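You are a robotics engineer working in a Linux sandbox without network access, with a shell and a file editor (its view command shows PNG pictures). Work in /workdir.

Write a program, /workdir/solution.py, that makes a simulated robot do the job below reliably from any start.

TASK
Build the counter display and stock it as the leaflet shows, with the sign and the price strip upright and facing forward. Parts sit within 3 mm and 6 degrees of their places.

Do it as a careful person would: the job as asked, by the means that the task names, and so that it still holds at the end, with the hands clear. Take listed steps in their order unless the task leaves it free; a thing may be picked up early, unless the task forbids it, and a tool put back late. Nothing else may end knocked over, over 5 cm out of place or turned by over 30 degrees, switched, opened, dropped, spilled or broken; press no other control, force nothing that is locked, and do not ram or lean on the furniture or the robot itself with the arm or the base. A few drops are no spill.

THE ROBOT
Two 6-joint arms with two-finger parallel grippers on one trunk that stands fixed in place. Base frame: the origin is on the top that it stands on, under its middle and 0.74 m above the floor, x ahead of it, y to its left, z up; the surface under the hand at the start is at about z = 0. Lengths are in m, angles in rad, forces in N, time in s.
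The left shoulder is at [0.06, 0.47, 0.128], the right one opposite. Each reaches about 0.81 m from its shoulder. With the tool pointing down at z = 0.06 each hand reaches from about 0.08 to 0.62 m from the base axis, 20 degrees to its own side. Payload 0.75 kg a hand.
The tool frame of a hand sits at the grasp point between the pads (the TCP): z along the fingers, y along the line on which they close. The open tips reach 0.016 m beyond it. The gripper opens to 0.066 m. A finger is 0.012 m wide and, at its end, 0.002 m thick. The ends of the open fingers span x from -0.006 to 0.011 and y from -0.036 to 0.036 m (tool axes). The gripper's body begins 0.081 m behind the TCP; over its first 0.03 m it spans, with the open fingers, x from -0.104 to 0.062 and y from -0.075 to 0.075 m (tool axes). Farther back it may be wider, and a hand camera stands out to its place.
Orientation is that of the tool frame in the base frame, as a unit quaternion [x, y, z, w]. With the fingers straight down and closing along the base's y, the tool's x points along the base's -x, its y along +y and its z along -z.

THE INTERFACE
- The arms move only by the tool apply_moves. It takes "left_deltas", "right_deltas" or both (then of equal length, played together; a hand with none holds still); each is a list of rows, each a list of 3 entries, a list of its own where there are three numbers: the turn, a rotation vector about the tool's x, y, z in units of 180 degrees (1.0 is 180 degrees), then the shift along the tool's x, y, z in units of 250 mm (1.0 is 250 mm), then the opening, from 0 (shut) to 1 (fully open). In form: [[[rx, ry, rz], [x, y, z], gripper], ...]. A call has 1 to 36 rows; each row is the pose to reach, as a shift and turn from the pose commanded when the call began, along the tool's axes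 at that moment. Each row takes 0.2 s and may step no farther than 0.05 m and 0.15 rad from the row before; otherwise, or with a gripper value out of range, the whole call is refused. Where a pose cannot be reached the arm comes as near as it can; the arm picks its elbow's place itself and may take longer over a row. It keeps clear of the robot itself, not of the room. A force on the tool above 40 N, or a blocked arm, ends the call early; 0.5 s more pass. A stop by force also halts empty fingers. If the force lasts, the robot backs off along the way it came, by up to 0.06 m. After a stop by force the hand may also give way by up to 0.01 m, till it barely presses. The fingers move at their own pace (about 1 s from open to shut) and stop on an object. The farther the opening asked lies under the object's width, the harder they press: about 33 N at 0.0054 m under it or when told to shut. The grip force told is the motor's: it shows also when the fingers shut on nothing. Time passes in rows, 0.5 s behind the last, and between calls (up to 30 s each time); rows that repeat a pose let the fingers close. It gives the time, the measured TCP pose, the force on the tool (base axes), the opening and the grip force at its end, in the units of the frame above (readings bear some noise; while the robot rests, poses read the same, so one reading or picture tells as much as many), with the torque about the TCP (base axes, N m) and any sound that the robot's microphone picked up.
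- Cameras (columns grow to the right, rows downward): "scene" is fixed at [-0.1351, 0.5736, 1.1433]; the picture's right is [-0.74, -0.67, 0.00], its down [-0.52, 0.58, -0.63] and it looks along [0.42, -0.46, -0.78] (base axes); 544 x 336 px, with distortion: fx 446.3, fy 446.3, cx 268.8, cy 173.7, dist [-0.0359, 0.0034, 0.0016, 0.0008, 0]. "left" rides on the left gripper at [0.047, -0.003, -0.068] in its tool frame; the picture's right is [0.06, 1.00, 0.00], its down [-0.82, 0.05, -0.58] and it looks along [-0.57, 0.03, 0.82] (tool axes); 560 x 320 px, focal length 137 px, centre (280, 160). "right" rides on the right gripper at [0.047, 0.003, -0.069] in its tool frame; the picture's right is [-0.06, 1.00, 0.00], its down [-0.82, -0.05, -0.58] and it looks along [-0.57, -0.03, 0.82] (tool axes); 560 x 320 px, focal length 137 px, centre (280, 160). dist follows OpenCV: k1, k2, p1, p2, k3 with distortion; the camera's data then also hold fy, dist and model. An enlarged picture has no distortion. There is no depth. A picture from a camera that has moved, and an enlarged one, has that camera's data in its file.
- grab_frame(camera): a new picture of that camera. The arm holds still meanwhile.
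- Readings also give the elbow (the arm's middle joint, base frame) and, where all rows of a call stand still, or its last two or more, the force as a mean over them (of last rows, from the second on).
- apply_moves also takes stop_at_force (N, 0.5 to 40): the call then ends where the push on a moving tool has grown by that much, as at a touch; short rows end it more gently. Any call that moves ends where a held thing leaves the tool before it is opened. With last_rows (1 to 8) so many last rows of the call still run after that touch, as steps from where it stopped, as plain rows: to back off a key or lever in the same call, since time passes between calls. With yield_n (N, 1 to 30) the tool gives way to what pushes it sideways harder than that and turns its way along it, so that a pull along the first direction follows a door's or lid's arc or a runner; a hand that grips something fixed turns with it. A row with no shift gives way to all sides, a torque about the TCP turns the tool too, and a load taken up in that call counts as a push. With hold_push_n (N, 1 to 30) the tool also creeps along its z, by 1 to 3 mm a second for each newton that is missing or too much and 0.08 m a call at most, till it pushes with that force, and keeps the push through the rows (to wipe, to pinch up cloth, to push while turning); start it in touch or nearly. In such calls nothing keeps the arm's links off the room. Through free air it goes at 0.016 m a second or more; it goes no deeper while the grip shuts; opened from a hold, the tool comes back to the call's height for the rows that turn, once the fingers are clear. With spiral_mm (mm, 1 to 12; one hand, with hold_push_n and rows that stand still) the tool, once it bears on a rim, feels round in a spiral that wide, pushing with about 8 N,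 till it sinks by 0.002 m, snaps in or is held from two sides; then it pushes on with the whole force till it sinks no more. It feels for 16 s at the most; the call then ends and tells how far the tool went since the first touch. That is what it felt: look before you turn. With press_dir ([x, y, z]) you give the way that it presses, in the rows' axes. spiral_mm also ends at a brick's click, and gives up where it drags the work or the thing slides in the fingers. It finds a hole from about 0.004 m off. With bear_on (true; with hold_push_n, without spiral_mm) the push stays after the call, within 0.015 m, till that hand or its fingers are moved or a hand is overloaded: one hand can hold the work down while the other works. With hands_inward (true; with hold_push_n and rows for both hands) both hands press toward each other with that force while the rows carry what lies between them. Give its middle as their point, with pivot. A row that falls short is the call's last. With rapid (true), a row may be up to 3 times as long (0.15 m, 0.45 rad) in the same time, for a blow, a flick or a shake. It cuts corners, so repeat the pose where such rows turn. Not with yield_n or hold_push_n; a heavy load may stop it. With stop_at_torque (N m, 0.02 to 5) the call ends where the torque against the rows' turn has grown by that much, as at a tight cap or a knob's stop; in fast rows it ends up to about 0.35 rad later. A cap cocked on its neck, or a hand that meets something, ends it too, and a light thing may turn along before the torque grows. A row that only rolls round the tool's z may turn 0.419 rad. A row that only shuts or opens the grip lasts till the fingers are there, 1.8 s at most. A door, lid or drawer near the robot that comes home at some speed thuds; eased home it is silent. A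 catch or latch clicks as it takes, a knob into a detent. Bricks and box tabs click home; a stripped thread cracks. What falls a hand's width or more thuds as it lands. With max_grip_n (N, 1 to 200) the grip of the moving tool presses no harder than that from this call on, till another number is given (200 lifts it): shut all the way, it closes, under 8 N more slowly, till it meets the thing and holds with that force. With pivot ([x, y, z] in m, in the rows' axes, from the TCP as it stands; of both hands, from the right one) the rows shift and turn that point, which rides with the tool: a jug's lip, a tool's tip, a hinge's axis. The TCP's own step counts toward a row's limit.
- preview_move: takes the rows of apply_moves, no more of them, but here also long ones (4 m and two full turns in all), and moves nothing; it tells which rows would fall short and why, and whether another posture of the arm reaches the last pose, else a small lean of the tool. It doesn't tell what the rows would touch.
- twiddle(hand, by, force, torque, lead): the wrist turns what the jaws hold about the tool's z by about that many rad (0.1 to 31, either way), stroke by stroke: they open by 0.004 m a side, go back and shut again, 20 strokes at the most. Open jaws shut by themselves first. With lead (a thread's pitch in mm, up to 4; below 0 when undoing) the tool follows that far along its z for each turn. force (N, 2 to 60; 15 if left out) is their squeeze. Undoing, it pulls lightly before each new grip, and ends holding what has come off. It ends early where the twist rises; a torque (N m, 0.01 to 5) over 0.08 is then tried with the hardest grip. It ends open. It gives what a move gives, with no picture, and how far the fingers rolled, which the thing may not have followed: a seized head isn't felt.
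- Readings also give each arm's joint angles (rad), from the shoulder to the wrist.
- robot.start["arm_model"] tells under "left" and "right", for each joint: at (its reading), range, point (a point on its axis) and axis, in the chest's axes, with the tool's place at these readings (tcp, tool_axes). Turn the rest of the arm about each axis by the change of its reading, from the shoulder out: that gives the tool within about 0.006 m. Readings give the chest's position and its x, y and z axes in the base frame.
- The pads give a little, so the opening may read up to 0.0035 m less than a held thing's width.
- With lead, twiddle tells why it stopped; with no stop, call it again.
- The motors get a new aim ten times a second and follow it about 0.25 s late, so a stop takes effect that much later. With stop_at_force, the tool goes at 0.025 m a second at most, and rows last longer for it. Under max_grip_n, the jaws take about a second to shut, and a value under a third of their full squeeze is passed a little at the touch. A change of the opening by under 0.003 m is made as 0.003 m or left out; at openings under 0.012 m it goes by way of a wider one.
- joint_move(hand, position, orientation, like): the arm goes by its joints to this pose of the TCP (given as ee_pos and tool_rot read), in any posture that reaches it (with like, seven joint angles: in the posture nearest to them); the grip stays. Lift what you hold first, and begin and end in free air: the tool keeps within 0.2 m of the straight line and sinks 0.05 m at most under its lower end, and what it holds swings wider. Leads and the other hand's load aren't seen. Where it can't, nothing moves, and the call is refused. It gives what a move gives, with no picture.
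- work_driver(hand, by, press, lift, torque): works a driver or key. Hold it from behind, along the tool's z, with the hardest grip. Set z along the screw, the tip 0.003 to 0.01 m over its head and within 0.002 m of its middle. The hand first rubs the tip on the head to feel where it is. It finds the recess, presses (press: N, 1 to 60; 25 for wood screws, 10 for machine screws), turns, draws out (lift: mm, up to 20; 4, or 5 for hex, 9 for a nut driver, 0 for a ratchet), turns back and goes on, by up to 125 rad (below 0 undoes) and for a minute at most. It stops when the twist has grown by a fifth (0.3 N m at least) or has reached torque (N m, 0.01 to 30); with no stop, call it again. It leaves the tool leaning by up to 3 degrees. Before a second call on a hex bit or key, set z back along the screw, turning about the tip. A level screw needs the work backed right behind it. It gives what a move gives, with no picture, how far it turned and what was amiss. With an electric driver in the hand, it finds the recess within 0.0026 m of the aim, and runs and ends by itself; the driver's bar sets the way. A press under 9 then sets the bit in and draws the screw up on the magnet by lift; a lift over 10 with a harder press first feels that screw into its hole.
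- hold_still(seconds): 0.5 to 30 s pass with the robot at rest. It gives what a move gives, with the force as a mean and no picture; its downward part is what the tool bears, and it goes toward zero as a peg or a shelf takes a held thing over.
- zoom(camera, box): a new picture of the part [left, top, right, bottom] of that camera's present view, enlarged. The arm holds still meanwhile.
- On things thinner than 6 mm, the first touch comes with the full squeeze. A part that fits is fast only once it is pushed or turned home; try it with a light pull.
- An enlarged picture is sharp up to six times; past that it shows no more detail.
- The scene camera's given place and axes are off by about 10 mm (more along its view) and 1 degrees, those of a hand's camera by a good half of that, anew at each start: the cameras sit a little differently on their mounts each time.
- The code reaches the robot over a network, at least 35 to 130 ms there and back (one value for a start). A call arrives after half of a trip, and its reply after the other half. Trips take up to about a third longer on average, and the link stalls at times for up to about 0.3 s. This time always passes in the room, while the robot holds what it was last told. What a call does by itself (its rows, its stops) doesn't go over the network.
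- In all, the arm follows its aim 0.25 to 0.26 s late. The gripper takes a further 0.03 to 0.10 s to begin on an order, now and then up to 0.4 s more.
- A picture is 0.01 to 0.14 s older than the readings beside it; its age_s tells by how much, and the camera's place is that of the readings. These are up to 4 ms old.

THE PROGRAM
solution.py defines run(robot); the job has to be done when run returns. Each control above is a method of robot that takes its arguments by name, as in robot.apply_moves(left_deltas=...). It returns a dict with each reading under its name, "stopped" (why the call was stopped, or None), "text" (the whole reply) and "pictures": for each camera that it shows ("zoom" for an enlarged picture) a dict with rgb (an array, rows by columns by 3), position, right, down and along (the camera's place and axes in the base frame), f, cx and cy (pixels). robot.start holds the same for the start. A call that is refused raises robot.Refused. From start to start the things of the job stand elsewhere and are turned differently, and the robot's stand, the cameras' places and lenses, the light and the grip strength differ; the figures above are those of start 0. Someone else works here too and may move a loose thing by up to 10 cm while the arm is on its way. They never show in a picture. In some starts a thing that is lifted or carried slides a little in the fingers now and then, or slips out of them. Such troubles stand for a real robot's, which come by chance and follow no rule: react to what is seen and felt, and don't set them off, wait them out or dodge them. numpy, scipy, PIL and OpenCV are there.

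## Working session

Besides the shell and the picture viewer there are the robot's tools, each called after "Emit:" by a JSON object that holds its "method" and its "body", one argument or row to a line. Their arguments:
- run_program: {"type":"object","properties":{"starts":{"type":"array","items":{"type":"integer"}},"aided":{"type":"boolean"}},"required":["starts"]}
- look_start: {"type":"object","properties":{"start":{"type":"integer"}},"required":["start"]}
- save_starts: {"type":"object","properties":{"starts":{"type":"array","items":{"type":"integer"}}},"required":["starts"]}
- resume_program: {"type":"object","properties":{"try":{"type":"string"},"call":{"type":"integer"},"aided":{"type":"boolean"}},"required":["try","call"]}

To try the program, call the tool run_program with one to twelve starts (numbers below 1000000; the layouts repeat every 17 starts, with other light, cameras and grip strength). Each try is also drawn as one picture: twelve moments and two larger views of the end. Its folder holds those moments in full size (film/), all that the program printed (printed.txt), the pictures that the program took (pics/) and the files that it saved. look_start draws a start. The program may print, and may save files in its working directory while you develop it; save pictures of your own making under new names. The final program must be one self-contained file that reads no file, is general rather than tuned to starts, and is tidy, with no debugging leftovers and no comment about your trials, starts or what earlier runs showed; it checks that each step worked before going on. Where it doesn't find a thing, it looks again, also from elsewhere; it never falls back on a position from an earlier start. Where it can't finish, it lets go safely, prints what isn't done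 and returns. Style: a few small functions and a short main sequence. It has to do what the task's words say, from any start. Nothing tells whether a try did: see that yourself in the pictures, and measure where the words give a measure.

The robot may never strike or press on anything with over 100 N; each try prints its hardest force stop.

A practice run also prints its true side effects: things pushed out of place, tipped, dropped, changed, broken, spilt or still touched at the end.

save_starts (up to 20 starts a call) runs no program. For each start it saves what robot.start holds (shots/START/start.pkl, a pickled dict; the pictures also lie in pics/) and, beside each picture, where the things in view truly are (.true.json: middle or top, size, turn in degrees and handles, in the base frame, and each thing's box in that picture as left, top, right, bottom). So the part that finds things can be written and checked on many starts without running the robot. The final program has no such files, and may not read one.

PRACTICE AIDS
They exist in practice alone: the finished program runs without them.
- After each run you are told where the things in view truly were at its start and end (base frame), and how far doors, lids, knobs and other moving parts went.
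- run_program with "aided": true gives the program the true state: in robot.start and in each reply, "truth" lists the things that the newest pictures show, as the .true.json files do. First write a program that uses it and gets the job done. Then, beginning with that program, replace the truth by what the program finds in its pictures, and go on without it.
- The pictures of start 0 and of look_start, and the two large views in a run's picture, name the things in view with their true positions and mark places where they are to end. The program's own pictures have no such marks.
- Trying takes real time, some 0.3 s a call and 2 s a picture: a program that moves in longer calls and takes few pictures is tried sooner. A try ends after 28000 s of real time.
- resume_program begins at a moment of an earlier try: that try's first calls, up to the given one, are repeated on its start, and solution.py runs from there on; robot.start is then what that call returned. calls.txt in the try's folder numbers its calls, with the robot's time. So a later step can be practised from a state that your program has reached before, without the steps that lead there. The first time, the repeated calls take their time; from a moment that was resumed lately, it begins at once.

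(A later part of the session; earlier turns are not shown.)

```bash
cd /workdir && ls && wc -l src/*.py && cat src/1_geometry.py src/2_shapes.py
```

```text
an1.py
an2.py
an3.py
build.py
core.py
dev.pkl
dry.py
ed.py
exp.py
fake.py
lib0.py
mont.py
off.py
old
pics
rect.py
runs
shots
show.py
showlog.py
solution.py
src
start0
survey.pkl
tmp
vis.py
vis2.py
   65 src/1_geometry.py
  105 src/2_shapes.py
  219 src/3_vision.py
  190 src/4_arm.py
   73 src/5_things.py
  296 src/6_cell.py
  301 src/7_job.py
   56 src/dev.py
   16 src/exp1.py
   12 src/exp2.py
   19 src/exp_pole.py
 1352 total
"""Builds and stocks the counter display with two arms."""
import functools
import itertools
from collections import namedtuple

import cv2
import numpy as np
from numpy.linalg import inv, norm
from scipy.optimize import least_squares
from scipy.spatial import ConvexHull
from scipy.spatial.distance import cdist
from scipy.spatial.transform import Rotation

MM, DEG = 1e-3, np.pi / 180
RANDOM = np.random.default_rng(0)


class Trouble(Exception):
    """A step did not work."""


# ---------------------------------------------------------------- poses (4 x 4 matrices)

def pose(place=(0, 0, 0), turn=np.eye(3)):
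    T = np.eye(4)
    T[:3, :3], T[:3, 3] = turn, place
    return T


def apply(T, points):
    return np.asarray(points, float) @ T[:3, :3].T + T[:3, 3]


def twist(x):
    return pose(x[:3], cv2.Rodrigues(np.array(x[3:], float))[0])


def untwist(T):
    return np.r_[T[:3, 3], Rotation.from_matrix(T[:3, :3]).as_rotvec()]


def rx(a):
    return np.array([[1, 0, 0], [0, np.cos(a), -np.sin(a)], [0, np.sin(a), np.cos(a)]])


def ry(a):
    return np.array([[np.cos(a), 0, np.sin(a)], [0, 1, 0], [-np.sin(a), 0, np.cos(a)]])


def rz(a):
    return np.array([[np.cos(a), -np.sin(a), 0], [np.sin(a), np.cos(a), 0], [0, 0, 1]])


def lean(azimuth, tilt, roll=0):
    """Tool axes whose fingers point `tilt` degrees off straight down, toward `azimuth`."""
    return rz(azimuth * DEG) @ ry(np.pi - tilt * DEG) @ rz(roll * DEG)


def raised(T, height):
    return pose((0, 0, height)) @ T


def spread(shift, turn):
    """Standard deviations of a pose, from mm and degrees."""
    return np.r_[np.ones(3) * shift * MM, np.ones(3) * turn * DEG]


# ---------------------------------------------------------------- shapes of the things (mm)

def box(x0, x1, y0, y1, z0, z1, colour=None, hollow=False):
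    ring = [(x0, y0), (x1, y0), (x1, y1), (x0, y1)]
    return [(*p, z0) for p in ring], [(*p, z1) for p in ring], colour, hollow


def drum(r0, r1, z0, z1, colour=None, hollow=False, y=0):
    angles = np.arange(28) * np.pi / 14
    low, high = ([(r * np.cos(a), y + r * np.sin(a), z) for a in angles] for r, z in ((r0, z0), (r1, z1)))
    return low, high, colour, hollow


class Shape:
    """Convex parts of one colour each, and points with tangents along their edges. Probes are weighted points just
    inside and (below 0) just outside of the edges. The origin is the middle of the foot."""

    def __init__(self, *parts, pitch=4):
        self.parts, self.probes, points, tangents, pairs = [], [], [], [], []
        for low, high, colour, hollow in parts:
            corners = np.array([low, high]) * MM
            planes = np.unique(ConvexHull(np.vstack(corners)).equations.round(6), axis=0)
            self.parts.append((planes, colour, hollow))
            rings = [(ring, np.roll(ring, 1, 0)) for ring in corners]
            broad = np.ptp(np.vstack(corners), axis=0) > 6.5 * MM
            for a, b in itertools.chain(*(zip(*ends) for ends in (rings[1:] if hollow else [corners, *rings]))):
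                count = max(1, round(norm(b - a) / (pitch * MM)))
                points += [a + (b - a) * (k + 0.5) / count for k in range(count)]
                tangents += [(b - a) / norm(b - a)] * count
                if colour not in (None, 'bottle') and broad[2] and not hollow:
                    outward = planes[np.abs(planes @ [*points[-1], 1]) < 1e-5, :3].sum(0) * broad
                    pairs += [(p - 2 * MM * outward, p + 6 * MM * outward, tangents[-1], colour) for p in points[-count:]]
        self.points, self.tangents = np.array(points), np.array(tangents)
        self.centre = (self.points.min(0) + self.points.max(0)) / 2
        self.radius = norm(self.points - self.centre, axis=1).max() + 3 * MM
        pairs = [pair for pair in pairs if all((planes @ [*pair[1], 1]).max() > 0 for planes, _, _ in self.parts)]
        pairs = pairs[::len(pairs) // 90 + 1]
        for inside, outside, tangent, colour in pairs:
            weight = sum((tangent @ pair[2]) ** 2 for pair in pairs) ** -0.5
            self.probes += [(inside, colour, weight), (outside, colour, -weight)]


WELLS = (75, 25, -25, -75)


def board_shape(colour, well):
    return Shape(box(-24, 24, -121, 121, 0, 14, colour),
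                 *[box(-11, 11, y - 3.6, y + 3.6, 1, 14.05, colour, True) for y in (-105, 105)],
                 *[drum(well, well, 5, 14.05, colour, True, y) for y in WELLS])


def jar_shape(colour):
    return Shape(drum(17, 18, 0, 3.7, 'white'), drum(18, 18, 3.7, 20.7, colour), drum(18, 18, 20.7, 22.4, 'white'),
                 drum(18, 18, 22.4, 33.7, colour), pitch=2.5)


def leaflet_shape():
    """A board that leans back from its front edge, known by four of its drawings."""
    foot, top = ([(x, -210, z), (193, -210, z), (193, 210, z), (x, 210, z)] for x, z in ((0, 0), (153, 265)))
    shape = Shape((foot, top, None, False), pitch=50)
    for colour, y, z, half in (('green', -152, 65, 38), ('blue', -60, 85, 22), ('blue', -157, 192, 24),
                               ('brown', 150, 165, 32)):
        for k, up in itertools.product(np.linspace(-1, 1, 5), (0, 0, -22, 22)):
            point = np.array([6 + 0.577 * (z + up), y + half * k * (1.4 if up else 1), z + up])
            shape.probes.append((point * MM, colour, -1 if up else 1))
    return shape


PLINTH = Shape(box(-76, 76, -125, 125, 0, 20, 'brown'), box(-66.55, -61.45, -91, 91, 6, 20.05, 'brown', True),
               *[box(-30.6, 60.6, y - 3.6, y + 3.6, 6, 20.05, 'brown', True) for y in (-105, 105)])
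SIDE = Shape(*[box(x0, x1, -3, 3, z0, z1, 'wood') for x0, x1, z0, z1 in (
    (-45, 45, 0, 20), (-65, 57, 14, 36), (-50, -30, 30, 49), (-15, 57, 30, 76), (0, 20, 70, 89),
    (36, 57, 70, 104), (36, 43.5, 100, 144), (48.5, 57, 100, 144))], pitch=3)
SIGN = Shape(box(-2, 2, -115, 115, 0, 85, 'blue'), box(2, 2.02, -115, 115, 0, 85, 'wood', True))
STRIP = Shape(box(-2, 2, -90, 90, 0, 36, 'yellow'), box(2, 2.02, -90, 90, 0, 36, 'wood', True), pitch=3)
SPRAY = Shape(drum(12.5, 15, 0, 2.7, 'bottle'), drum(15, 15, 2.7, 15.3, 'bottle'), drum(15, 15, 15.3, 24.5, 'blue'),
              drum(15, 15, 24.5, 33.3, 'bottle'), drum(15, 13.4, 33.3, 36.8, 'bottle'),
              drum(13.4, 7, 36.8, 42, 'bottle'), drum(10.1, 10.1, 43.5, 56.8, 'lime'),
              drum(8, 8, 56.8, 77.7, 'lime'), pitch=2.5)
LEAFLET = leaflet_shape()
RACK = Shape(box(-110, 160, -135, 135, 0, 18), pitch=50)
POLE = Shape(drum(65, 65, 0, 70), drum(45, 45, 0, 900), pitch=1000)
ARM_BASE = Shape(drum(108, 108, 0, 25), pitch=1000)
NEIGHBOURS = Shape(box(-80, 500, 550, 900, 0, 150), box(-200, 500, -1000, -630, 0, 150), pitch=2000)
UNSEEN = Shape(box(-700, 700, -900, 900, 0, 85), box(-85, 135, 160, 410, 0, 155), pitch=2000)


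class Body:
    """Something with a pose, which may ride on another body or in a hand."""

    def __init__(self, T, shape=None, parent=None):
        self.shape = shape
        self.put(T, parent)

    @property
    def T(self):
        return self.local if self.parent is None else self.parent.T @ self.local

    def put(self, T, parent=None):
        self.parent, self.local = parent, T if parent is None else inv(parent.T) @ T

    def points(self, step=1):
        return apply(self.T, self.shape.points[::step])
```

```bash
cd /workdir && cat src/3_vision.py src/4_arm.py
```

```text
# ---------------------------------------------------------------- seeing

# hue (degrees) and its spread, least and most chroma, in white-balanced log colour
COLOURS = {'brown': (-39, 11, 0.2, 0.62), 'wood': (-60, 11, 0.18, 0.75), 'blue': (133, 18, 0.3, 9),
           'yellow': (-82, 11, 0.42, 9), 'green': (-141, 9, 0.4, 9), 'lime': (-131, 8, 0.45, 9),
           'orange': (-50, 11, 0.58, 9), 'red': (-3, 15, 0.5, 9), 'teal': (177, 15, 0.35, 9),
           'purple': (62, 18, 0.35, 9), 'bottle': (-17, 18, 0.07, 0.45)}
FRAME = np.array([560, 320])


def soft(x):
    return 0.5 + 0.5 * np.tanh(x)


def log_colour(rgb):
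    r, g, b = np.moveaxis(np.log(cv2.GaussianBlur(rgb.astype(np.float32), (0, 0), 0.6) + 4), -1, 0)
    return np.stack([r - g, b - g, (r + g + b) / 3], -1)


def table_colour(rgb):
    pixels = log_colour(rgb).reshape(-1, 3)
    grey = pixels[(norm(pixels[:, :2], axis=1) < 0.25) & (pixels[:, 2] > 4.3)]
    return np.median(grey[grey[:, 2] > np.percentile(grey[:, 2], 30)], 0)


def sample(image, uv):
    u, v = np.moveaxis((uv - 0.5).astype(np.float32), -1, 0)
    return cv2.remap(image, u, v, cv2.INTER_LINEAR, borderMode=cv2.BORDER_REPLICATE)


def cast(bodies, camera, rays):
    """Where rays first meet the bodies: the depth, the colour, and whether that is a top face."""
    depth, colours, top = np.full(len(rays), np.inf), np.full(len(rays), '', object), np.zeros(len(rays), bool)
    for body in bodies:
        A = inv(body.T) @ camera
        eye, ways = A[:3, 3], rays @ A[:3, :3].T
        near = np.flatnonzero(norm(np.cross(body.shape.centre - eye, ways), axis=1) < body.shape.radius * norm(ways, axis=1))
        for planes, colour, hollow in body.shape.parts if len(near) else ():
            rate = ways[near] @ planes[:, :3].T + 1e-12
            t = -(planes[:, :3] @ eye + planes[:, 3]) / rate
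            entries = np.where(rate < 0, t, 0)
            entry = entries.max(1)
            hit = (entry > 0) & (entry < np.where(rate < 0, np.inf, t).min(1)) & (entry < depth[near])
            depth[near[hit]], colours[near[hit]] = entry[hit], colour
            top[near[hit]] = (planes[entries[hit].argmax(1), 2] > 0.9) & (not hollow)
    return depth, colours, top


def hidden(eye, points, balls):
    """Which points lie behind one of the balls (x, y, z, radius)."""
    length = norm(points - eye, axis=1, keepdims=True)
    to = balls[:, :3] - eye
    along = (points - eye) / length @ to.T
    return (((to ** 2).sum(1) - along ** 2 < (balls[:, 3] + 1.5 * MM) ** 2) & (along > 0) & (along < length)).any(1)


class View:
    """A picture, its camera (a body) and the balls that stand for the robot's parts in it."""

    def __init__(self, picture, camera, white, balls):
        self.rgb, self.camera, self.white, self.balls = picture['rgb'], camera, white, balls
        self.f, self.centre = picture['f'], np.array([picture['cx'], picture['cy']])
        self.maps = {}

    def likeness(self, colour):
        """How much each pixel looks like that colour, from 0 to 1. 'light' gives the log brightness instead, and
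        'clear' whether the robot is out of the way."""
        if colour not in self.maps:
            a, b, light = np.moveaxis(log_colour(self.rgb) - self.white, -1, 0)
            chroma = np.hypot(a, b)
            if colour == 'light':
                like = light
            elif colour == 'clear':
                pixels = np.moveaxis(np.mgrid[2:FRAME[1]:4, 2:FRAME[0]:4][::-1], 0, -1)
                ends = apply(self.camera.T, np.insert((pixels - self.centre) / self.f, 2, 1, -1))
                free = ~hidden(self.camera.T[:3, 3], ends.reshape(-1, 3), self.balls)
                like = cv2.resize(free.reshape(ends.shape[:2]) * 1.0, FRAME)
            elif colour == 'white':
                like = soft((0.13 - chroma) / 0.04) * np.clip((light + 0.9) / 0.6, 0, 1) * (0.5 + 0.5 * soft(light / 0.12))
            elif colour == 'pale':
                grey = soft((0.13 - chroma) / 0.04) * soft((light + 0.5) / 0.1)
                around = cv2.blur(grey * light, (61, 61)) / (cv2.blur(grey, (61, 61)) + 1e-3)
                like = grey * soft((light - around - 0.12) / 0.05)
            else:
                hue, width, least, most = COLOURS[colour]
                off = (np.arctan2(b, a) / DEG - hue + 180) % 360 - 180
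                like = soft((chroma / least - 1) * 4) * soft((1 - chroma / most) * 8) / (1 + (off / width) ** 4)
                like *= soft((-0.6 - light) / 0.2) if colour == 'bottle' else soft((light + 2.3) / 0.3)
            self.maps[colour] = like.astype(np.float32)
        return self.maps[colour]

    def project(self, points):
        """Pixels, depths and whether they are in the picture."""
        seen = apply(inv(self.camera.T), points)
        uv = self.centre + self.f * seen[..., :2] / np.maximum(seen[..., 2:], 1e-3)
        return uv, seen[..., 2], (seen[..., 2] > 0.02) & (uv > 3).all(-1) & (uv < FRAME - 3).all(-1)

    def shows(self, points, bodies):
        """Which of the points neither the robot nor the bodies hide."""
        _, depth, shown = self.project(points)
        nearest = cast(bodies, self.camera.T, apply(inv(self.camera.T), points) / depth[:, None])[0]
        return shown & (nearest > depth - 3 * MM) & ~hidden(self.camera.T[:3, 3], points, self.balls)

    def outline(self, body, bodies):
        """The body's edge points that should show, with their normals and what lies to either side."""
        points = apply(body.T, body.shape.points)
        uv, depth, shown = self.project(points)
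        along = self.project(points + 1e-4 * body.shape.tangents @ body.T[:3, :3].T)[0] - uv
        shown &= norm(along, axis=1) > 0.25e-4 * self.f / np.maximum(depth, 1e-3)
        index = np.flatnonzero(shown)
        index = index[~hidden(self.camera.T[:3, 3], points[index], self.balls)]
        uv, depth, along = uv[index], depth[index], along[index]
        normal = along[:, ::-1] * [-1, 1] / norm(along, axis=1, keepdims=True)
        beside = np.vstack([uv + step * normal for step in (-0.05, 0.05, -2, 2)])
        rays = np.c_[(beside - self.centre) / self.f, np.ones(len(beside))]
        far, colour, top = (x.reshape(4, -1) for x in cast(bodies, self.camera.T, rays))
        keep = (np.abs(np.minimum(far[0], far[1]) - depth) < 0.7 * MM) & ((colour[0] != colour[1]) | (top[0] != top[1]))
        keep &= (colour[:2] == colour[2:]).all(0) & (top[:2] == top[2:]).all(0) & (colour[:2] != None).all(0)
        return index[keep], uv[keep], normal[keep], colour[:2, keep], top[0, keep]

    def edges(self, body, bodies, reach):
        """Seeks each expected edge point within reach (m): which were sought, which found, their pixels and normals."""
        index, uv, normal, colour, top = self.outline(body, bodies)
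        if not len(index):
            return index, index, uv, normal
        reach = np.clip(reach * self.f / np.median(self.project(apply(body.T, body.shape.points[index]))[1]), 1.5, 60)
        steps = np.arange(-reach - 3, reach + 3.01, 0.5)
        grid = uv[:, None] + steps[:, None] * normal[:, None]
        rgb = self.rgb.astype(np.float32)
        profile = sum(sample(rgb, grid + k * normal[:, None, ::-1] * [1, -1]) for k in (-1, 0, 1)) / 3
        slope = norm(profile[:, 3:-1] + profile[:, 4:] - profile[:, 1:-3] - profile[:, :-4], axis=-1)[:, 2:-2] / 2
        side = sample(self.likeness('light'), grid) * ((colour[0] == colour[1]) * np.where(top, 3, -3))[:, None]
        for name in set(colour.ravel()) - {''}:
            side += sample(self.likeness(name), grid) * (1.0 * (colour[0] == name) - (colour[1] == name))[:, None]
        change = np.minimum(side[:, :-10] - side[:, 10:], 1)
        before, here, after, steps = slope[:, :-2], slope[:, 1:-1], slope[:, 2:], steps[5:-5]
        score = ((here >= before) & (here > after) & (here > 4) & (change > 0.2)) * change * np.sqrt(here)
        score *= np.exp(-(steps / reach) ** 2)
        rows = np.flatnonzero(score.max(1) > 0)
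        best = rows, score[rows].argmax(1)
        offset = steps[best[1]] + 0.25 * (before - after)[best] / (before - 2 * here + after)[best]
        return index, index[rows], uv[rows] + offset[:, None] * normal[rows], normal[rows]


def share_found(shape, expected, found):
    """The share of the expected edge points that was found, among those that fix the worst-fixed axis."""
    overall = (len(found) + 4) / (len(expected) + 8)
    telling = 1 - shape.tangents ** 2
    return ((telling[found].sum(0) + 10 * overall) / (telling[expected].sum(0) + 10)).min()


def fit(views, free, sought, bodies, reaches=(6, 4, 2.5, 1.5, 1)):
    """Moves the free bodies and cameras (each with its spread) till the edges of the sought bodies lie on those
    in the pictures. Gives the share of each sought body's edges that was found, and the covariance."""
    block = {body: slice(6 * k, 6 * k + 6) for k, body in enumerate(free)}
    prior = np.diag(1 / np.concatenate(list(free.values())) ** 2)
    moved = np.zeros(len(prior))
    for reach in reaches:
        matches = [(view, body, *view.edges(body, bodies, reach * MM)) for view in views for body in sought]
        for _ in range(4):
            H, g, tally = prior.copy(), prior @ moved, {body: ([], []) for body in sought}
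            for view, body, expected, found, pixels, normal in matches:
                points = apply(body.T, body.shape.points[found])
                uv, depth, _ = view.project(points)
                miss = ((uv - pixels) * normal).sum(1)
                pull = np.c_[normal * view.f, -((uv - view.centre) * normal).sum(1)] / depth[:, None] @ view.camera.T[:3, :3].T
                J = np.zeros((len(miss), len(prior)))
                for owner, sign in ((view.camera, -1), (body, 1), (body.parent, 1)):
                    if owner in block:
                        own = sign * pull @ owner.T[:3, :3]
                        J[:, block[owner]] = np.c_[own, np.cross(apply(inv(owner.T), points), own)]
                scale = np.maximum(0.6, reach * MM * view.f / depth / 3)
                weight = 1 / (scale * (1 + (miss / scale) ** 2)) ** 2
                H, g = H + J.T @ (weight[:, None] * J), g + J.T @ (weight * miss)
                tally[body][0].extend(expected)
                tally[body][1].extend(found[np.abs(miss) < 1.3 * scale])
            step = -np.linalg.solve(H, g)
            moved += step
            for body in free:
                body.local = body.local @ twist(step[block[body]])
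    return {body: share_found(body.shape, *tally[body]) for body in sought}, inv(H)


CELL, BACKWARD = 4 * MM, cv2.INTER_LINEAR | cv2.WARP_INVERSE_MAP
TABLE = np.stack(np.meshgrid(np.arange(-0.06, 0.74, CELL), np.arange(-0.7, 0.62, CELL), 0, indexing='ij'), -1)[:, :, 0]


def evidence(views, colour, height):
    """How much the views, taken together, show that colour at that height over each cell of the table."""
    total, weight = 0, 0.3
    grid = np.array([[0, CELL, TABLE[0, 0, 0]], [CELL, 0, TABLE[0, 0, 1]], [0, 0, height], [0, 0, 1]])
    rows, columns = np.ogrid[:TABLE.shape[0], :TABLE.shape[1]]
    for view in views:
        lens = np.c_[np.diag([view.f, view.f, 0])[:, :2], [*view.centre - 0.5, 1]]
        H = lens @ (inv(view.camera.T) @ grid)[:3]
        like, clear = (cv2.warpPerspective(view.likeness(name), H, TABLE.shape[1::-1], flags=BACKWARD)
                       for name in (colour.replace('white', 'pale'), 'clear'))
        depth = (H[2, 0] * columns + H[2, 1] * rows + H[2, 2]).astype(np.float32)
        trust = clear * (depth > 0.02) * (0.3 / np.maximum(depth, 0.2))
        total, weight = total + trust * like, weight + trust
    return total / weight


def search(shape, rests, views):
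    """Poses on the table at which the pictures show the shape's colours, the likeliest first, with their scores."""
    layer = functools.cache(lambda colour, level: evidence(views, colour, level * CELL))
    scores = np.zeros((len(rests), *TABLE.shape[:2]), np.float32)
    for score, rest in zip(scores, rests):
        for point, colour, weight in shape.probes:
            x, y, z = np.round(apply(rest, point) / CELL).astype(int)
            score += np.float32(weight) * np.roll(layer(colour, max(z, 0)), (-x, -y), (0, 1))
    best, found = scores.max(0) * 2 / sum(abs(weight) for _, _, weight in shape.probes), []
    for _ in range(8):
        cell = np.unravel_index(best.argmax(), best.shape)
        found.append((pose(TABLE[cell]) @ rests[scores[:, cell[0], cell[1]].argmax()], best[cell]))
        best[norm(TABLE - TABLE[cell], axis=-1) < 0.018] = -1
    return found


# ---------------------------------------------------------------- the arms

UPPER_ARM, FOREARM, HAND, OPEN = np.array([0.05955, 0, 0.3]), 0.3, 0.1997, 0.066
LIMITS = np.array([[-1.3, -1.7, 0.55, -2.95, 0.35, -2.95], [1.32, 1.12, 2.95, 2.95, 2.08, 2.95]])
ERRORS = np.r_[np.full(6, 0.03), spread(np.array([40, 40, 6]), np.array([0.6, 0.6, 4])), spread(np.array([7, 7, 12]), 0.6)]


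def finger_balls():
    """Balls that fill one finger: x, y from its inner face, z, radius (mm)."""
    balls = []
    for z in (14.5, 11, 7, 2, -4, -11, -20, -31, -44, -60, -76):
        back = min(16 - z, 71)
        inner, outer, wide = 0.25 + 0.095 * back, 1.85 + 0.41 * back, 5 + 0.32 * back
        radius = max(1.2, (outer - inner) / 2)
        balls += [(2.7 - 0.04 * back + x, outer - radius, z, radius) for x in np.linspace(radius - wide, wide - radius, 4)]
    return np.array(balls) * MM


FINGER = finger_balls()
GRIPPER = MM * np.array([(x, y, -106, 31) for x in (-18, 10) for y in (-54, -18, 18, 54)] + [
    (52, 0, -86, 24), (30, 0, -112, 28), (-96, 0, -123, 42), (-58, 0, -123, 36), (0, 0, -150, 48), (0, 0, -190, 48)])


def hand_balls(T, width):
    fingers = [(FINGER + [0, width / 2, 0, 0]) * [1, sign, 1, 1] for sign in (1, -1)]
    balls = np.vstack([*fingers, GRIPPER])
    return np.c_[apply(T, balls[:, :3]), balls[:, 3]]


def allowed(q, slack=0):
    return (q > LIMITS[0] - slack).all() and (q < LIMITS[1] + slack).all()


def camera_pose(picture):
    U, _, V = np.linalg.svd(np.stack([picture['right'], picture['down'], picture['along']], 1))
    return pose(picture['position'], U @ V)


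class Arm:
    """One arm: its geometry with the errors found by calibration, and moves that allow for the joints' friction."""

    def __init__(self, robot, name):
        self.robot, self.name, self.sign = robot, name, 1 if name == 'right' else -1
        model, picture = robot.start['arm_model'][name], robot.start['pictures'][name]
        self.shoulder = np.array(model['point'][1]) + [0, 0, robot.start['chest position'][2]]
        self.mount = inv(self.forward(np.delete(model['at'], 2))) @ camera_pose(picture)
        self.white, self.focal = table_colour(picture['rgb'][:160]), picture['f']
        self.lag = np.array([[-2, 2, -2, -3, -2, -2], [2, 38, 13, 4, 4, 4]]) * 1e-3
        self.sightings, self.opening, self.in_step, self.base = [], OPEN, False, Body(None)
        self.set_errors(np.zeros(18))
        self.read(robot.start)
        self.aim = self.q.copy()

    def set_errors(self, errors):
        self.errors, self.offsets = errors, errors[:6]
        self.base.local, self.eye = twist(errors[6:12]), self.mount @ twist(errors[12:])

    def forward(self, q):
        swing = rz(self.sign * q[0])
        forearm = swing @ ry(q[1] + q[2])
        R = forearm @ rz(self.sign * q[3]) @ ry(q[4]) @ rz(self.sign * q[5])
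        return pose(self.shoulder + swing @ ry(q[1]) @ UPPER_ARM + FOREARM * forearm[:, 2] + HAND * R[:, 2], R)

    def tool(self, q):
        return self.base.T @ self.forward(q + self.offsets)

    @property
    def T(self):
        return self.tool(self.q)

    def joints(self, T):
        """The joint readings at which the tool truly has this pose; the elbow straightens if it is too far."""
        T = inv(self.base.T) @ T
        wrist, upper = T[:3, 3] - HAND * T[:3, 2] - self.shoulder, norm(UPPER_ARM)
        swing, crook = np.arctan2(wrist[1], wrist[0]), np.arctan2(UPPER_ARM[0], UPPER_ARM[2])
        bend = np.arccos(np.clip((wrist @ wrist - upper ** 2 - FOREARM ** 2) / (2 * upper * FOREARM), -1, 1))
        lift = np.arctan2(norm(wrist[:2]), wrist[2]) - np.arctan2(FOREARM * np.sin(bend), upper + FOREARM * np.cos(bend))
        M = (rz(swing) @ ry(lift + bend)).T @ T[:3, :3]
        return np.array([self.sign * swing, lift - crook, bend + crook, self.sign * np.arctan2(M[1, 2], M[0, 2]),
                         np.arccos(np.clip(M[2, 2], -1, 1)), self.sign * np.arctan2(M[2, 1], -M[2, 0])]) - self.offsets

    def balls(self, q, width):
        T = self.tool(q)
        shoulder, elbow = apply(self.base.T, [self.shoulder, self.shoulder + rz(self.sign * q[0]) @ ry(q[1]) @ UPPER_ARM])
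        links = np.vstack([np.linspace(T[:3, 3] - HAND * T[:3, 2], elbow, 7), np.linspace(elbow, shoulder, 6)[1:4]])
        return np.vstack([hand_balls(T, width), np.c_[links, np.full(len(links), 0.048)]])

    def refined(self, q, T, turn_error):
        """The rounded joint readings, made finer by a tool pose that was read with them."""
        def gap(q):
            return untwist(inv(T) @ self.forward(q)) / spread(0.1, turn_error)
        J = np.stack([(gap(q + 1e-6 * e) - gap(q)) / 1e-6 for e in np.eye(6)], 1)
        return q - np.linalg.solve(J.T @ J + np.eye(6) / 5e-4 ** 2, J.T @ gap(q))

    def read(self, reply):
        T = pose(reply[self.name + '_ee_pos'], Rotation.from_quat(reply[self.name + '_tool_rot']).as_matrix())
        self.q = self.refined(np.delete(reply[self.name + '_joint angles'], 2), T, 0.06)
        self.width = reply[self.name + '_grip_width']

    def trail(self, q):
        """By how much the joints stay behind their aim, going up and going down; the shoulder's grows with the reach."""
        reach = norm((self.forward(q) @ [0, 0, -HAND / 2, 1])[:2] - self.shoulder[:2])
        return self.lag + np.outer([0.02, 0.075], np.eye(6)[1]) * (reach - 0.5)

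    def get_in_step(self):
        """Makes the robot's commanded pose the one that is reckoned with here (in free air only)."""
        T = self.forward(self.aim)
        try:
            self.read(self.robot.joint_move(hand=self.name, position=T[:3, 3].tolist(), like=np.insert(self.aim, 2, 0).tolist(),
                                            orientation=Rotation.from_matrix(T[:3, :3]).as_quat().tolist()))
            self.in_step = True
        except self.robot.Refused:
            pass

    def send(self, aims, **options):
        for first in range(0, len(aims), 36):
            part, back = aims[first:first + 36], inv(self.forward(self.aim))
            steps = [untwist(back @ self.forward(q)) for q in part]
            rows = [[(x[3:] / np.pi).tolist(), (x[:3] / 0.25).tolist(), self.opening / OPEN] for x in steps]
            reply = self.robot.apply_moves(**{self.name + '_deltas': rows}, **options)
            self.read(reply)
            self.aim = part[-1]
            if reply['stopped'] or 'out of reach' in reply['text']:
                self.aim, self.in_step = self.q - self.trail(self.q).mean(0), False
                print('!', [v for k, v in reply.items() if 'reach' in k], self.q, part[-1])  #dev
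                raise Trouble(f'the {self.name} arm was stopped: {reply["stopped"] or "out of reach"}')

    def follow(self, path, free=True):
        """Goes through these joint readings, aiming past each by what the joints trail; learns that in free air."""
        aims, at, aim, way, run = [], self.q, self.aim, np.zeros(6), np.zeros(6)
        for q in path:
            moves, sign = np.abs(q - at) > 6e-4, np.sign(q - at)
            run = np.where(moves, run * (sign == way) + np.abs(q - at), run)
            aim = np.where(moves, q - np.where(sign > 0, *self.trail(q)), aim)
            at, way = np.where(moves, q, at), np.where(moves, sign, way)
            aims.append(aim)
        self.send(aims + aims[-1:])
        DEV.setdefault('moves', []).append(dict(arm=self.name, q=self.q, aim=self.aim, way=way, run=run, want=path[-1], path=np.array(path), free=free, held=self.opening == 0))  #dev
        for j in np.flatnonzero(run > 0.008) if free else ():
            back = int(way[j] < 0)
            self.lag[back, j] += (0.5 if j in (1, 2) else 0.2) * (self.q[j] - self.aim[j] - self.trail(self.q)[back, j])

    def line(self, A, B, step=0.02):
        x = untwist(inv(A) @ B)
        count = int(max(norm(x[:3]) / step, norm(x[3:]) / 0.08)) + 1
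        return [self.joints(A @ twist(x * (k + 1) / count)) for k in range(count)]

    def swing(self, a, b, step=0.028):
        """The straight way between two postures, in even steps of the tool."""
        share = np.linspace(0, 1, 13)
        tools = [self.forward(a + (b - a) * s) for s in share]
        moves = [untwist(inv(A) @ B) for A, B in zip(tools, tools[1:])]
        length = np.cumsum([0] + [max(norm(x[:3]) / step, norm(x[3:]) / 0.09, 1e-6) for x in moves])
        return [a + (b - a) * s for s in np.interp(np.linspace(0, length[-1], int(length[-1]) + 2)[1:], length, share)]

    def go(self, T, step=0.02, free=True):
        self.follow(self.line(self.T, T, step), free)

    def settle(self, T):
        for _ in range(3):
            if norm((self.T - T)[:3, 3]) > 1.3 * MM:
                self.go(T)

    def jaws(self, opening):
        self.opening = float(np.clip(opening, 0, OPEN))
        self.send([self.aim])

    def rise(self, height):
        way = self.line(self.T, raised(self.T, height), 0.01)
        path = list(itertools.takewhile(lambda q: allowed(q, 0.022), way))
        if path:
            self.follow(path)

    def calibrate(self, camera, covariance):
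        """Adds a sighting of the camera's pose, and fits the joints' offsets, the arm's base and the camera's mount
        to all of them but one that is far off."""
        def misses(errors):
            self.set_errors(errors)
            seen = [weight @ untwist(inv(self.tool(q) @ self.eye) @ T) for q, T, weight in self.sightings]
            return np.concatenate([errors / ERRORS, *seen])

        weight = np.linalg.cholesky(inv(covariance + np.diag(spread(0.4, 0.12) ** 2))).T
        self.sightings.append((self.q, camera, weight))
        solution = least_squares(misses, self.errors, x_scale=ERRORS, loss='soft_l1', f_scale=2)
        off = norm(misses(solution.x)[18:].reshape(-1, 6), axis=1)
        print('  off', off.round(1))  #dev
        if len(off) > 5 and off.max() > 12:
            del self.sightings[off.argmax()]
```

```bash
cd /workdir && cat src/5_things.py src/6_cell.py
```

```text
# ---------------------------------------------------------------- the parts and how to hold them

PINCH = np.array([2.7, 0, 10]) * MM
Grasp = namedtuple('Grasp', 'T width cost')


def pinches(width, points, azimuths, tilts, cost=0):
    """Grasps, in a thing's axes, that pinch it at one of the points (mm); the first point is the best."""
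    grasps = []
    for point, azimuth, tilt in itertools.product(np.array(points) * MM, azimuths, tilts):
        T = pose(point, lean(azimuth, tilt)) @ pose(-PINCH)
        awkward = 1.2 * (1 + T[2, 2]) + 0.3 * (tilt > 0) + 8 * norm(point - np.array(points[0]) * MM)
        grasps.append(Grasp(T, width * MM, cost + awkward))
    return grasps


def yaws(degrees):
    return [pose(turn=rz(a * DEG)) for a in degrees]


def resting(shape, degrees, turn=np.eye(3), level=0):
    """Poses in which the shape, so turned, rests at that level (mm) with its middle over the origin."""
    T = pose(turn=turn) @ pose(-shape.centre)
    return [yaw @ raised(T, level * MM - apply(T, shape.points)[:, 2].min()) for yaw in yaws(degrees)]


class Thing(Body):
    """A part of the display. Its seat is in the plinth's axes. It comes to it from `ahead` in front and sinks in by
    `depth`, the last `drop` by itself (all in mm). It may rest in each of the groups of poses; `alike` are the
    turns that leave it the same."""

    def __init__(self, name, shape, seat, depth, grasps, rests, alike=(0,), supports=(), drop=0, ahead=0):
        super().__init__(None, shape)
        self.name, self.seat, self.supports = name, pose(np.array(seat) * MM), supports
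        self.depth, self.drop, self.ahead = depth * MM, drop * MM, ahead * MM
        self.grasps, self.rests, self.alike, self.round = grasps, rests, yaws(alike), len(alike) > 2
        self.found, self.done, self.troubles = False, False, 0
        self.home = self.grip = None


def parts_of_display():
    """The parts in the order of the leaflet's steps."""
    tilts, all_round, square = range(-60, 61, 10), range(0, 360, 10), np.arange(-9, 10, 3)

    def side(name, y):
        grasps = pinches(6, [(8, 0, 60), (-3, 0, 50), (-20, 0, 28)], (0, 180), range(-70, 71, 10))
        rests = [resting(SIDE, 90 + square, level=4)] + [resting(SIDE, range(0, 360, 6), rx(a * DEG)) for a in (90, -90)]
        return Thing(f'{name} side', SIDE, (15, y, 6), 14, grasps, rests)

    def board(colour, well, x, z):
        shape, grasps = board_shape(colour, well), pinches(48, [(0, 0, 10.5)], (90,), range(-40, 41, 5))
        grasps += pinches(52 - 2 * well, [(0, 0, 13)], (0,), range(-40, 41, 5), cost=2)
        rests = [resting(shape, range(0, 180, 3))]
        return Thing(f'{colour} board', shape, (x, 0, z), 13, grasps, rests, (0, 180), sides, ahead=8)

    def plate(name, shape, seat, depth, points, **more):
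        rests = [resting(shape, square, level=4), resting(shape, range(0, 180, 3), ry(90 * DEG))]
        return Thing(name, shape, seat, depth, pinches(4, points, (90, 270), tilts), rests, **more)

    def good(name, shape, seat, width, height, shelf, ahead):
        rests = [resting(shape, (0,)), resting(shape, all_round, ry(90 * DEG))]
        return Thing(name, shape, seat, 9, pinches(width, [(0, 0, height)], (0,), tilts), rests, all_round, [shelf], ahead=ahead)

    sides = [side('right', -105), side('left', 105)]
    white, green = board('white', 19, -25, 42), board('green', 16, 25, 82)
    return [*sides, white, green,
            plate('price strip', STRIP, (-64, 0, 6), 14, [(0, 0, 34), (0, 30, 34)], drop=7, ahead=3),
            plate('sign', SIGN, (61, 0, 110), 40, [(0, y, 76) for y in (0, 25, 50, 75)], supports=sides),
            *[good('spray', SPRAY, (25, y, 87), 30, 28, green, 0) for y in WELLS],
            *[good(f'{colour} jar', jar_shape(colour), (-25, y, 47), 36, 25, white, 3)
              for colour, y in zip(('red', 'orange', 'teal', 'purple'), WELLS)]]


# ---------------------------------------------------------------- moving about and looking

class Obstacles:
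    """What an arm has to keep clear of: the table, bodies, and the balls of the other arm."""

    def __init__(self, bodies, balls=np.array([[0, 0, -1, 0]])):
        solids = [[planes @ inv(body.T) for planes, _, hollow in body.shape.parts if not hollow] for body in bodies]
        parts = sum(solids, [])
        self.planes, self.balls = np.vstack(parts), balls
        self.parts, self.bodies = (np.cumsum([0] + [len(group) for group in groups[:-1]]) for groups in (parts, solids))

    def distances(self, points):
        """From each point to each body."""
        to_parts = np.maximum.reduceat(points @ self.planes[:, :3].T + self.planes[:, 3], self.parts, 1)
        return np.minimum.reduceat(to_parts, self.bodies, 1)

    def gaps(self, balls):
        """The room between the balls and each obstacle."""
        centres = balls[:, :3]
        robot = (cdist(centres, self.balls[:, :3]) - self.balls[:, 3]).min(1) - 0.01
        return (np.c_[self.distances(centres), robot, centres[:, 2]] - balls[:, 3:]).min(0)

    def gap(self, balls):
        return self.gaps(balls).min()


def strain(q):
    """How awkward a posture is: a nearly straight elbow, or joints near their ends."""
    room = np.minimum(q - LIMITS[0], LIMITS[1] - q) / [0.06, 0.1, 0.1, 0.3, 0.25, 0.3]
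    return 4 * max(0, 1.0 - q[2]) ** 2 + 0.5 * (np.maximum(0, 1 - room) ** 2).sum()


def route(arm, start, goal, clear, roomy):
    """Postures from start to goal with clear ways between them: two trees grow toward each other."""
    def link(tree, q):
        nearest = sorted(tree, key=lambda way: len(way) + norm(way[-1] - q))[:4]
        return next((way + [q] for way in nearest if clear(way[-1], q)), None)

    if clear(start, goal):
        return [start, goal]
    trees = [[start]], [[goal]]
    for attempt in range(1500):
        reach = 0.03 + attempt * 2e-4
        between = arm.tool(start + (goal - start) * np.clip(RANDOM.uniform(-0.3, 1.3), 0, 1))
        aside = twist(RANDOM.normal(0, np.repeat([reach / 2, reach * 2], 3)))
        q = arm.joints(raised(between, RANDOM.uniform(0, 4 * reach)) @ aside)
        if roomy(q):
            links = [link(tree, q) for tree in trees]
            if all(links):
                return links[0] + links[1][-2::-1]
            for tree, way in zip(trees, links):
                tree += [way] * bool(way)
    raise Trouble(f'there is no clear way for the {arm.name} arm')


class Cell:
    """The robot and what is known of the table."""

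    def __init__(self, robot):
        self.robot, self.arms = robot, [Arm(robot, 'left'), Arm(robot, 'right')]
        self.plinth, self.things = Body(None, PLINTH), parts_of_display()
        self.fixtures, self.unseen = {}, True

    def other(self, arm):
        return self.arms[arm is self.arms[0]]

    def held_by(self, arm):
        return [thing for thing in self.things if thing.parent is arm]

    def bodies(self):
        return [body for body in (self.plinth, *self.things) if body.local is not None]

    def obstacles(self, arm, alone=False, without=None):
        """The other arm counts with room to go up and down, unless it will be out of the way."""
        bodies = [body for body in self.bodies() if body.parent is not arm and body is not without]
        bodies += list(self.fixtures.values()) + [Body(self.plinth.T, UNSEEN)] * self.unseen
        balls = self.other(arm).balls(self.other(arm).q, self.other(arm).width)
        swept = np.vstack([balls + [0, 0, z, 0] for z in (-0.025, 0.035)])
        return Obstacles(bodies) if alone else Obstacles(bodies, swept)

    def travel(self, arm, T):
        """Takes the tool and what it holds to a pose, by the joints and round what is in the way."""
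        if not arm.in_step:
            arm.get_in_step()
        start, goal, obstacles = arm.q, arm.joints(T), self.obstacles(arm)
        load = np.vstack([np.zeros((0, 3))] + [apply(t.local, t.shape.points[::5]) for t in self.held_by(arm)])

        def gaps(q):
            carried = np.c_[apply(arm.tool(q), load), np.zeros(len(load))]
            return obstacles.gaps(np.vstack([arm.balls(q, arm.width), carried]))

        def clear(a, b):
            for q in RANDOM.permutation(arm.swing(a, b, 0.008)[:-1]):
                away = norm(arm.tool(q)[:3, 3] - ends, axis=1, keepdims=True)
                needed = np.minimum((rooms + 0.12 * away).min(0), 0.02)
                if not allowed(q, 0.022 * (away.min() < 0.05)) or (gaps(q) < needed).any():
                    return False
            return True

        ends = np.array([arm.T[:3, 3], T[:3, 3]])
        rooms = np.array([np.minimum(room, max(room.min(), 7 * MM)) for room in (gaps(start), gaps(goal))]) - 1.5 * MM
        way = route(arm, start, goal, clear, lambda q: allowed(q) and gaps(q).min() > 0.025)
        arm.follow([q for a, b in zip(way, way[1:]) for q in [a, *arm.swing(a, b)]])
        arm.get_in_step()

    def park(self, arm):
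        T = pose((0.27, -0.5 * arm.sign, 0.34 if self.held_by(arm) else 0.24), lean(0, 10))
        if norm(arm.T[:3, 3] - T[:3, 3]) > 0.02:
            self.travel(arm, T)

    def robot_balls(self, arm, q):
        """The robot's parts that can hide something from this arm's camera."""
        other = self.other(arm)
        return np.vstack([hand_balls(arm.tool(q), arm.width)[:2 * len(FINGER)], other.balls(other.q, other.width)])

    def look(self, arm, points=None, camera=None):
        """A picture from the arm's camera, enlarged round the points if there are any."""
        if points is None:
            picture = self.robot.grab_frame(camera=arm.name)['pictures'][arm.name]
        else:
            seen = apply(inv(arm.T @ arm.eye), points)
            uv = np.clip(FRAME / 2 + arm.focal * seen[:, :2] / np.maximum(seen[:, 2:], 0.01), 0, FRAME)
            half = FRAME / 2 * np.clip(((np.ptp(uv, axis=0) + 14) / FRAME).max(), 1 / 5, 1)
            middle = np.clip((uv.min(0) + uv.max(0)) / 2, half, FRAME - half)
            corners = np.r_[middle - half, middle + half].tolist()
            picture = self.robot.zoom(camera=arm.name, box=corners)['pictures']['zoom']
        arm.q = arm.refined(arm.q, camera_pose(picture) @ inv(arm.mount), 0.012)
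        return View(picture, camera or Body(arm.T @ arm.eye), arm.white, self.robot_balls(arm, arm.q))

    def viewpoints(self, arm, targets, distances, tilts, count):
        """Random free poses of the tool whose camera sees a target just beside the fingertips, with their views."""
        obstacles = self.obstacles(arm)
        blank = {'rgb': np.zeros((*FRAME[::-1], 3), np.uint8), 'f': arm.focal, 'cx': FRAME[0] / 2, 'cy': FRAME[1] / 2}
        for target in RANDOM.choice(targets, count):
            R = lean(RANDOM.uniform(0, 360), RANDOM.uniform(*tilts), RANDOM.uniform(-180, 180))
            T = pose(target - R @ (arm.eye[:3, 3] + np.array([-0.15, 0, 0.99]) * RANDOM.uniform(*distances)), R)
            q = arm.joints(T)
            if allowed(q) and strain(q) < 0.6 and obstacles.gap(arm.balls(q, OPEN)) > 0.022:
                yield T, View(blank, Body(T @ arm.eye), arm.white, self.robot_balls(arm, q))

    def visit(self, arm, choices):
        """Goes to the best of the (score, pose) choices to which there is a way."""
        for _, T in sorted(choices, key=lambda choice: -choice[0])[:4]:
            try:
                return self.travel(arm, T)
            except Trouble as trouble:
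                print('visit', trouble)  #dev
                continue
        raise Trouble(f'the {arm.name} arm finds no place to look from')


# ---------------------------------------------------------------- getting to know the table

ON_TABLE = spread(np.array([10, 10, 0.3]), np.array([0.1, 0.1, 5]))
LOOSE, CAMERA = spread(1, 0.8), spread(1.5, 0.4)
PLINTH_RESTS = resting(PLINTH, range(-39, 40, 3))


class Surveyor(Cell):
    """Finds out where the cameras, the fingers and the parts are."""

    def find_plinth(self):
        """A first idea of where the plinth is, which also tells roughly where the leaflets stand."""
        for arm in self.arms * 4:
            T, score = search(PLINTH, PLINTH_RESTS, [self.look(arm)])[0]
            print('plinth', round(score, 2))  #dev
            if score > 0.3:
                break
            arm.go(raised(arm.T, 0.03) @ pose(turn=rz(0.25 * arm.sign)))
        else:
            raise Trouble('the plinth is not to be seen')
        self.plinth.put(T)
        self.fixtures = {'leaflet': Body(T @ pose((0.13, -0.36, 0)), LEAFLET), 'next': Body(T, NEIGHBOURS),
                         'leaflet end': Body(T @ pose((0.13, -0.27, 0)), LEAFLET),
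                         'far leaflet': Body(T @ pose((0.15, 0.63, 0)), LEAFLET),
                         'pole': Body(np.eye(4), POLE, self.arms[0].base),
                         **{arm.name: Body(pose(arm.shoulder * [1, 1, 0]), ARM_BASE, arm.base) for arm in self.arms}}

    def sight_plinth(self, arm):
        """From where the plinth shows, learns where the arm's camera is; gives how far off it was reckoned."""
        view = self.look(arm, self.plinth.points(9) if len(arm.sightings) > 3 else None)
        reckoned = view.camera.T
        for T in [self.plinth.T] + [T for T, _ in search(PLINTH, PLINTH_RESTS, [view])[:3]]:
            view.camera.put(self.plinth.T @ inv(T) @ reckoned)
            share, covariance = fit([view], {view.camera: spread(15, 4)}, [self.plinth], [self.plinth],
                                    (20, 14, 8, 4, 2, 2))
            print('cal', arm.name, round(share[self.plinth], 2), dev_gap(reckoned, view.camera.T))  #dev
            if share[self.plinth] > 0.72:
                arm.calibrate(view.camera.T, covariance)
                return norm((view.camera.T @ inv(reckoned) @ self.plinth.T - self.plinth.T)[:3, 3])
        return np.inf

    def calibrate(self, arm):
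        """Looks at the plinth from many sides, till it shows where it is expected."""
        self.sight_plinth(arm)
        self.park(self.other(arm))
        for _ in range(20):
            choices = []
            for T, view in self.viewpoints(arm, [self.plinth.T[:3, 3] + [0, 0, 0.02]], (0.2, 0.32), (0, 50), 500):
                q, shown = arm.joints(T), view.shows(self.plinth.points(25), [self.plinth]).mean()
                novelty = min([norm((q - seen) * [3, 2, 2, 1, 1, 0.5]) for seen, _, _ in arm.sightings] + [1.5])
                choices.append((shown ** 3 * novelty - 0.03 * norm(q - arm.q), T))
            self.visit(arm, choices)
            if self.sight_plinth(arm) < 4 * MM and len(arm.sightings) >= 9:
                return
        raise Trouble(f'the {arm.name} camera does not make out the plinth')

    def get_ready(self):
        for arm in self.arms:
            arm.sightings = []
        self.find_plinth()
        for arm in self.arms:
            self.calibrate(arm)

    def scan(self):
        """Pictures from places that together show all of the table."""
        def gain(view):
            near = np.minimum(1, 0.35 / norm(points - view.camera.T[:3, 3], axis=1))
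            return view.shows(points, self.bodies()) * near ** 3

        points = TABLE[22:180:11, 30:290:11].reshape(-1, 3) + [0, 0, 0.02]
        seen, views, self.unseen = np.zeros(len(points)), [], True
        for arm, count in zip(self.arms[::-1], (6, 4)):
            self.park(self.other(arm))
            for _ in range(0 if self.held_by(arm) else count):
                places = self.viewpoints(arm, points[points[:, 1] * arm.sign < 0.15], (0.28, 0.42), (0, 30), 500)
                self.visit(arm, [((gain(view) * 0.3 ** seen).sum(), T) for T, view in places])
                views.append(self.look(arm))
                seen += gain(views[-1])
        self.unseen = False
        return views

    def guesses(self, thing, last, views):
        """Poses at which the thing may be, with scores: where it last was, then where its colours show. Where
        another thing stands is left out."""
        others, core = Obstacles(self.bodies()), thing.shape.points[::9] * 0.9 + thing.shape.centre * 0.1
        twins = [other for other in self.bodies() if other.shape is thing.shape]
        if last is not None and all(norm((twin.T - last)[:3, 3]) > 0.02 for twin in twins):
            yield last, 0.3
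        for group in thing.rests:
            yield from [(T, score) for T, score in search(thing.shape, group, views)
                        if score > 0.07 and others.distances(apply(T, core)).min() > 0][:4]

    def match(self, body, T, views):
        """Fits the body from that pose on; gives the share of its edges that the views show."""
        body.put(T)
        return fit(views, {body: ON_TABLE}, [body], self.bodies(), (9, 5, 3))[0][body]

    def seek(self, thing, last, views):
        """Puts the thing where its colours and edges show best; tells whether it was found."""
        best, place = 0, None
        for T, score in self.guesses(thing, last, views):
            share = self.match(thing, T, views) if score * 0.7 > best else 0
            if share: print('   seek', thing.name, round(score, 2), round(share, 2), T[:3, 3].round(3))  #dev
            if share > 0.12 and share * score > best:
                best, place = share * score, thing.T
            if share > 0.6:
                break
        thing.put(place)
        return best > 0

    def survey(self):
        """Finds the plinth, the parts that are not yet in place, the rack and the leaflet."""
        views = self.scan()
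        dev_survey(self, views)  #dev
        self.locate(views)
        dev_located(self, views)  #dev

    def locate(self, views):
        loose = [thing for thing in self.things if not thing.done and thing.parent not in self.arms]
        last = {body: body.T for body in self.bodies()}
        if not any(self.match(self.plinth, T, views) > 0.3
                   for T in (self.plinth.T, search(PLINTH, PLINTH_RESTS, views)[0][0])):
            self.plinth.put(last[self.plinth])
            raise Trouble('the plinth is not to be seen')
        for thing in loose:
            thing.put(None)
        for thing in loose:
            thing.found = self.seek(thing, last.get(thing), views)
        for thing in loose:
            if not thing.found:
                thing.put(last.get(thing))
        found = [thing for thing in loose if thing.found]
        fit(views, {view.camera: CAMERA for view in views} | {thing: ON_TABLE / 3 for thing in found},
            [self.plinth, *found], self.bodies(), (4, 2))
        for shape in (SIDE, SPRAY):
            twins = [thing for thing in found if thing.shape is shape and thing.T[2, 3] < 0.03]
            for thing, T in zip(twins, sorted([twin.T for twin in twins], key=lambda T: 0.3 * T[0, 3] - T[1, 3])):
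                thing.put(T)
        if 'rack' not in self.fixtures:
            self.fixtures['rack'] = Body(self.plinth.T @ pose((0, 0.285, 0)), RACK)
        T, score = search(LEAFLET, yaws(range(-10, 11, 2)), views)[0]
        if score > 0.2:
            self.fixtures['leaflet'] = self.fixtures['leaflet end'] = Body(T, LEAFLET)
```

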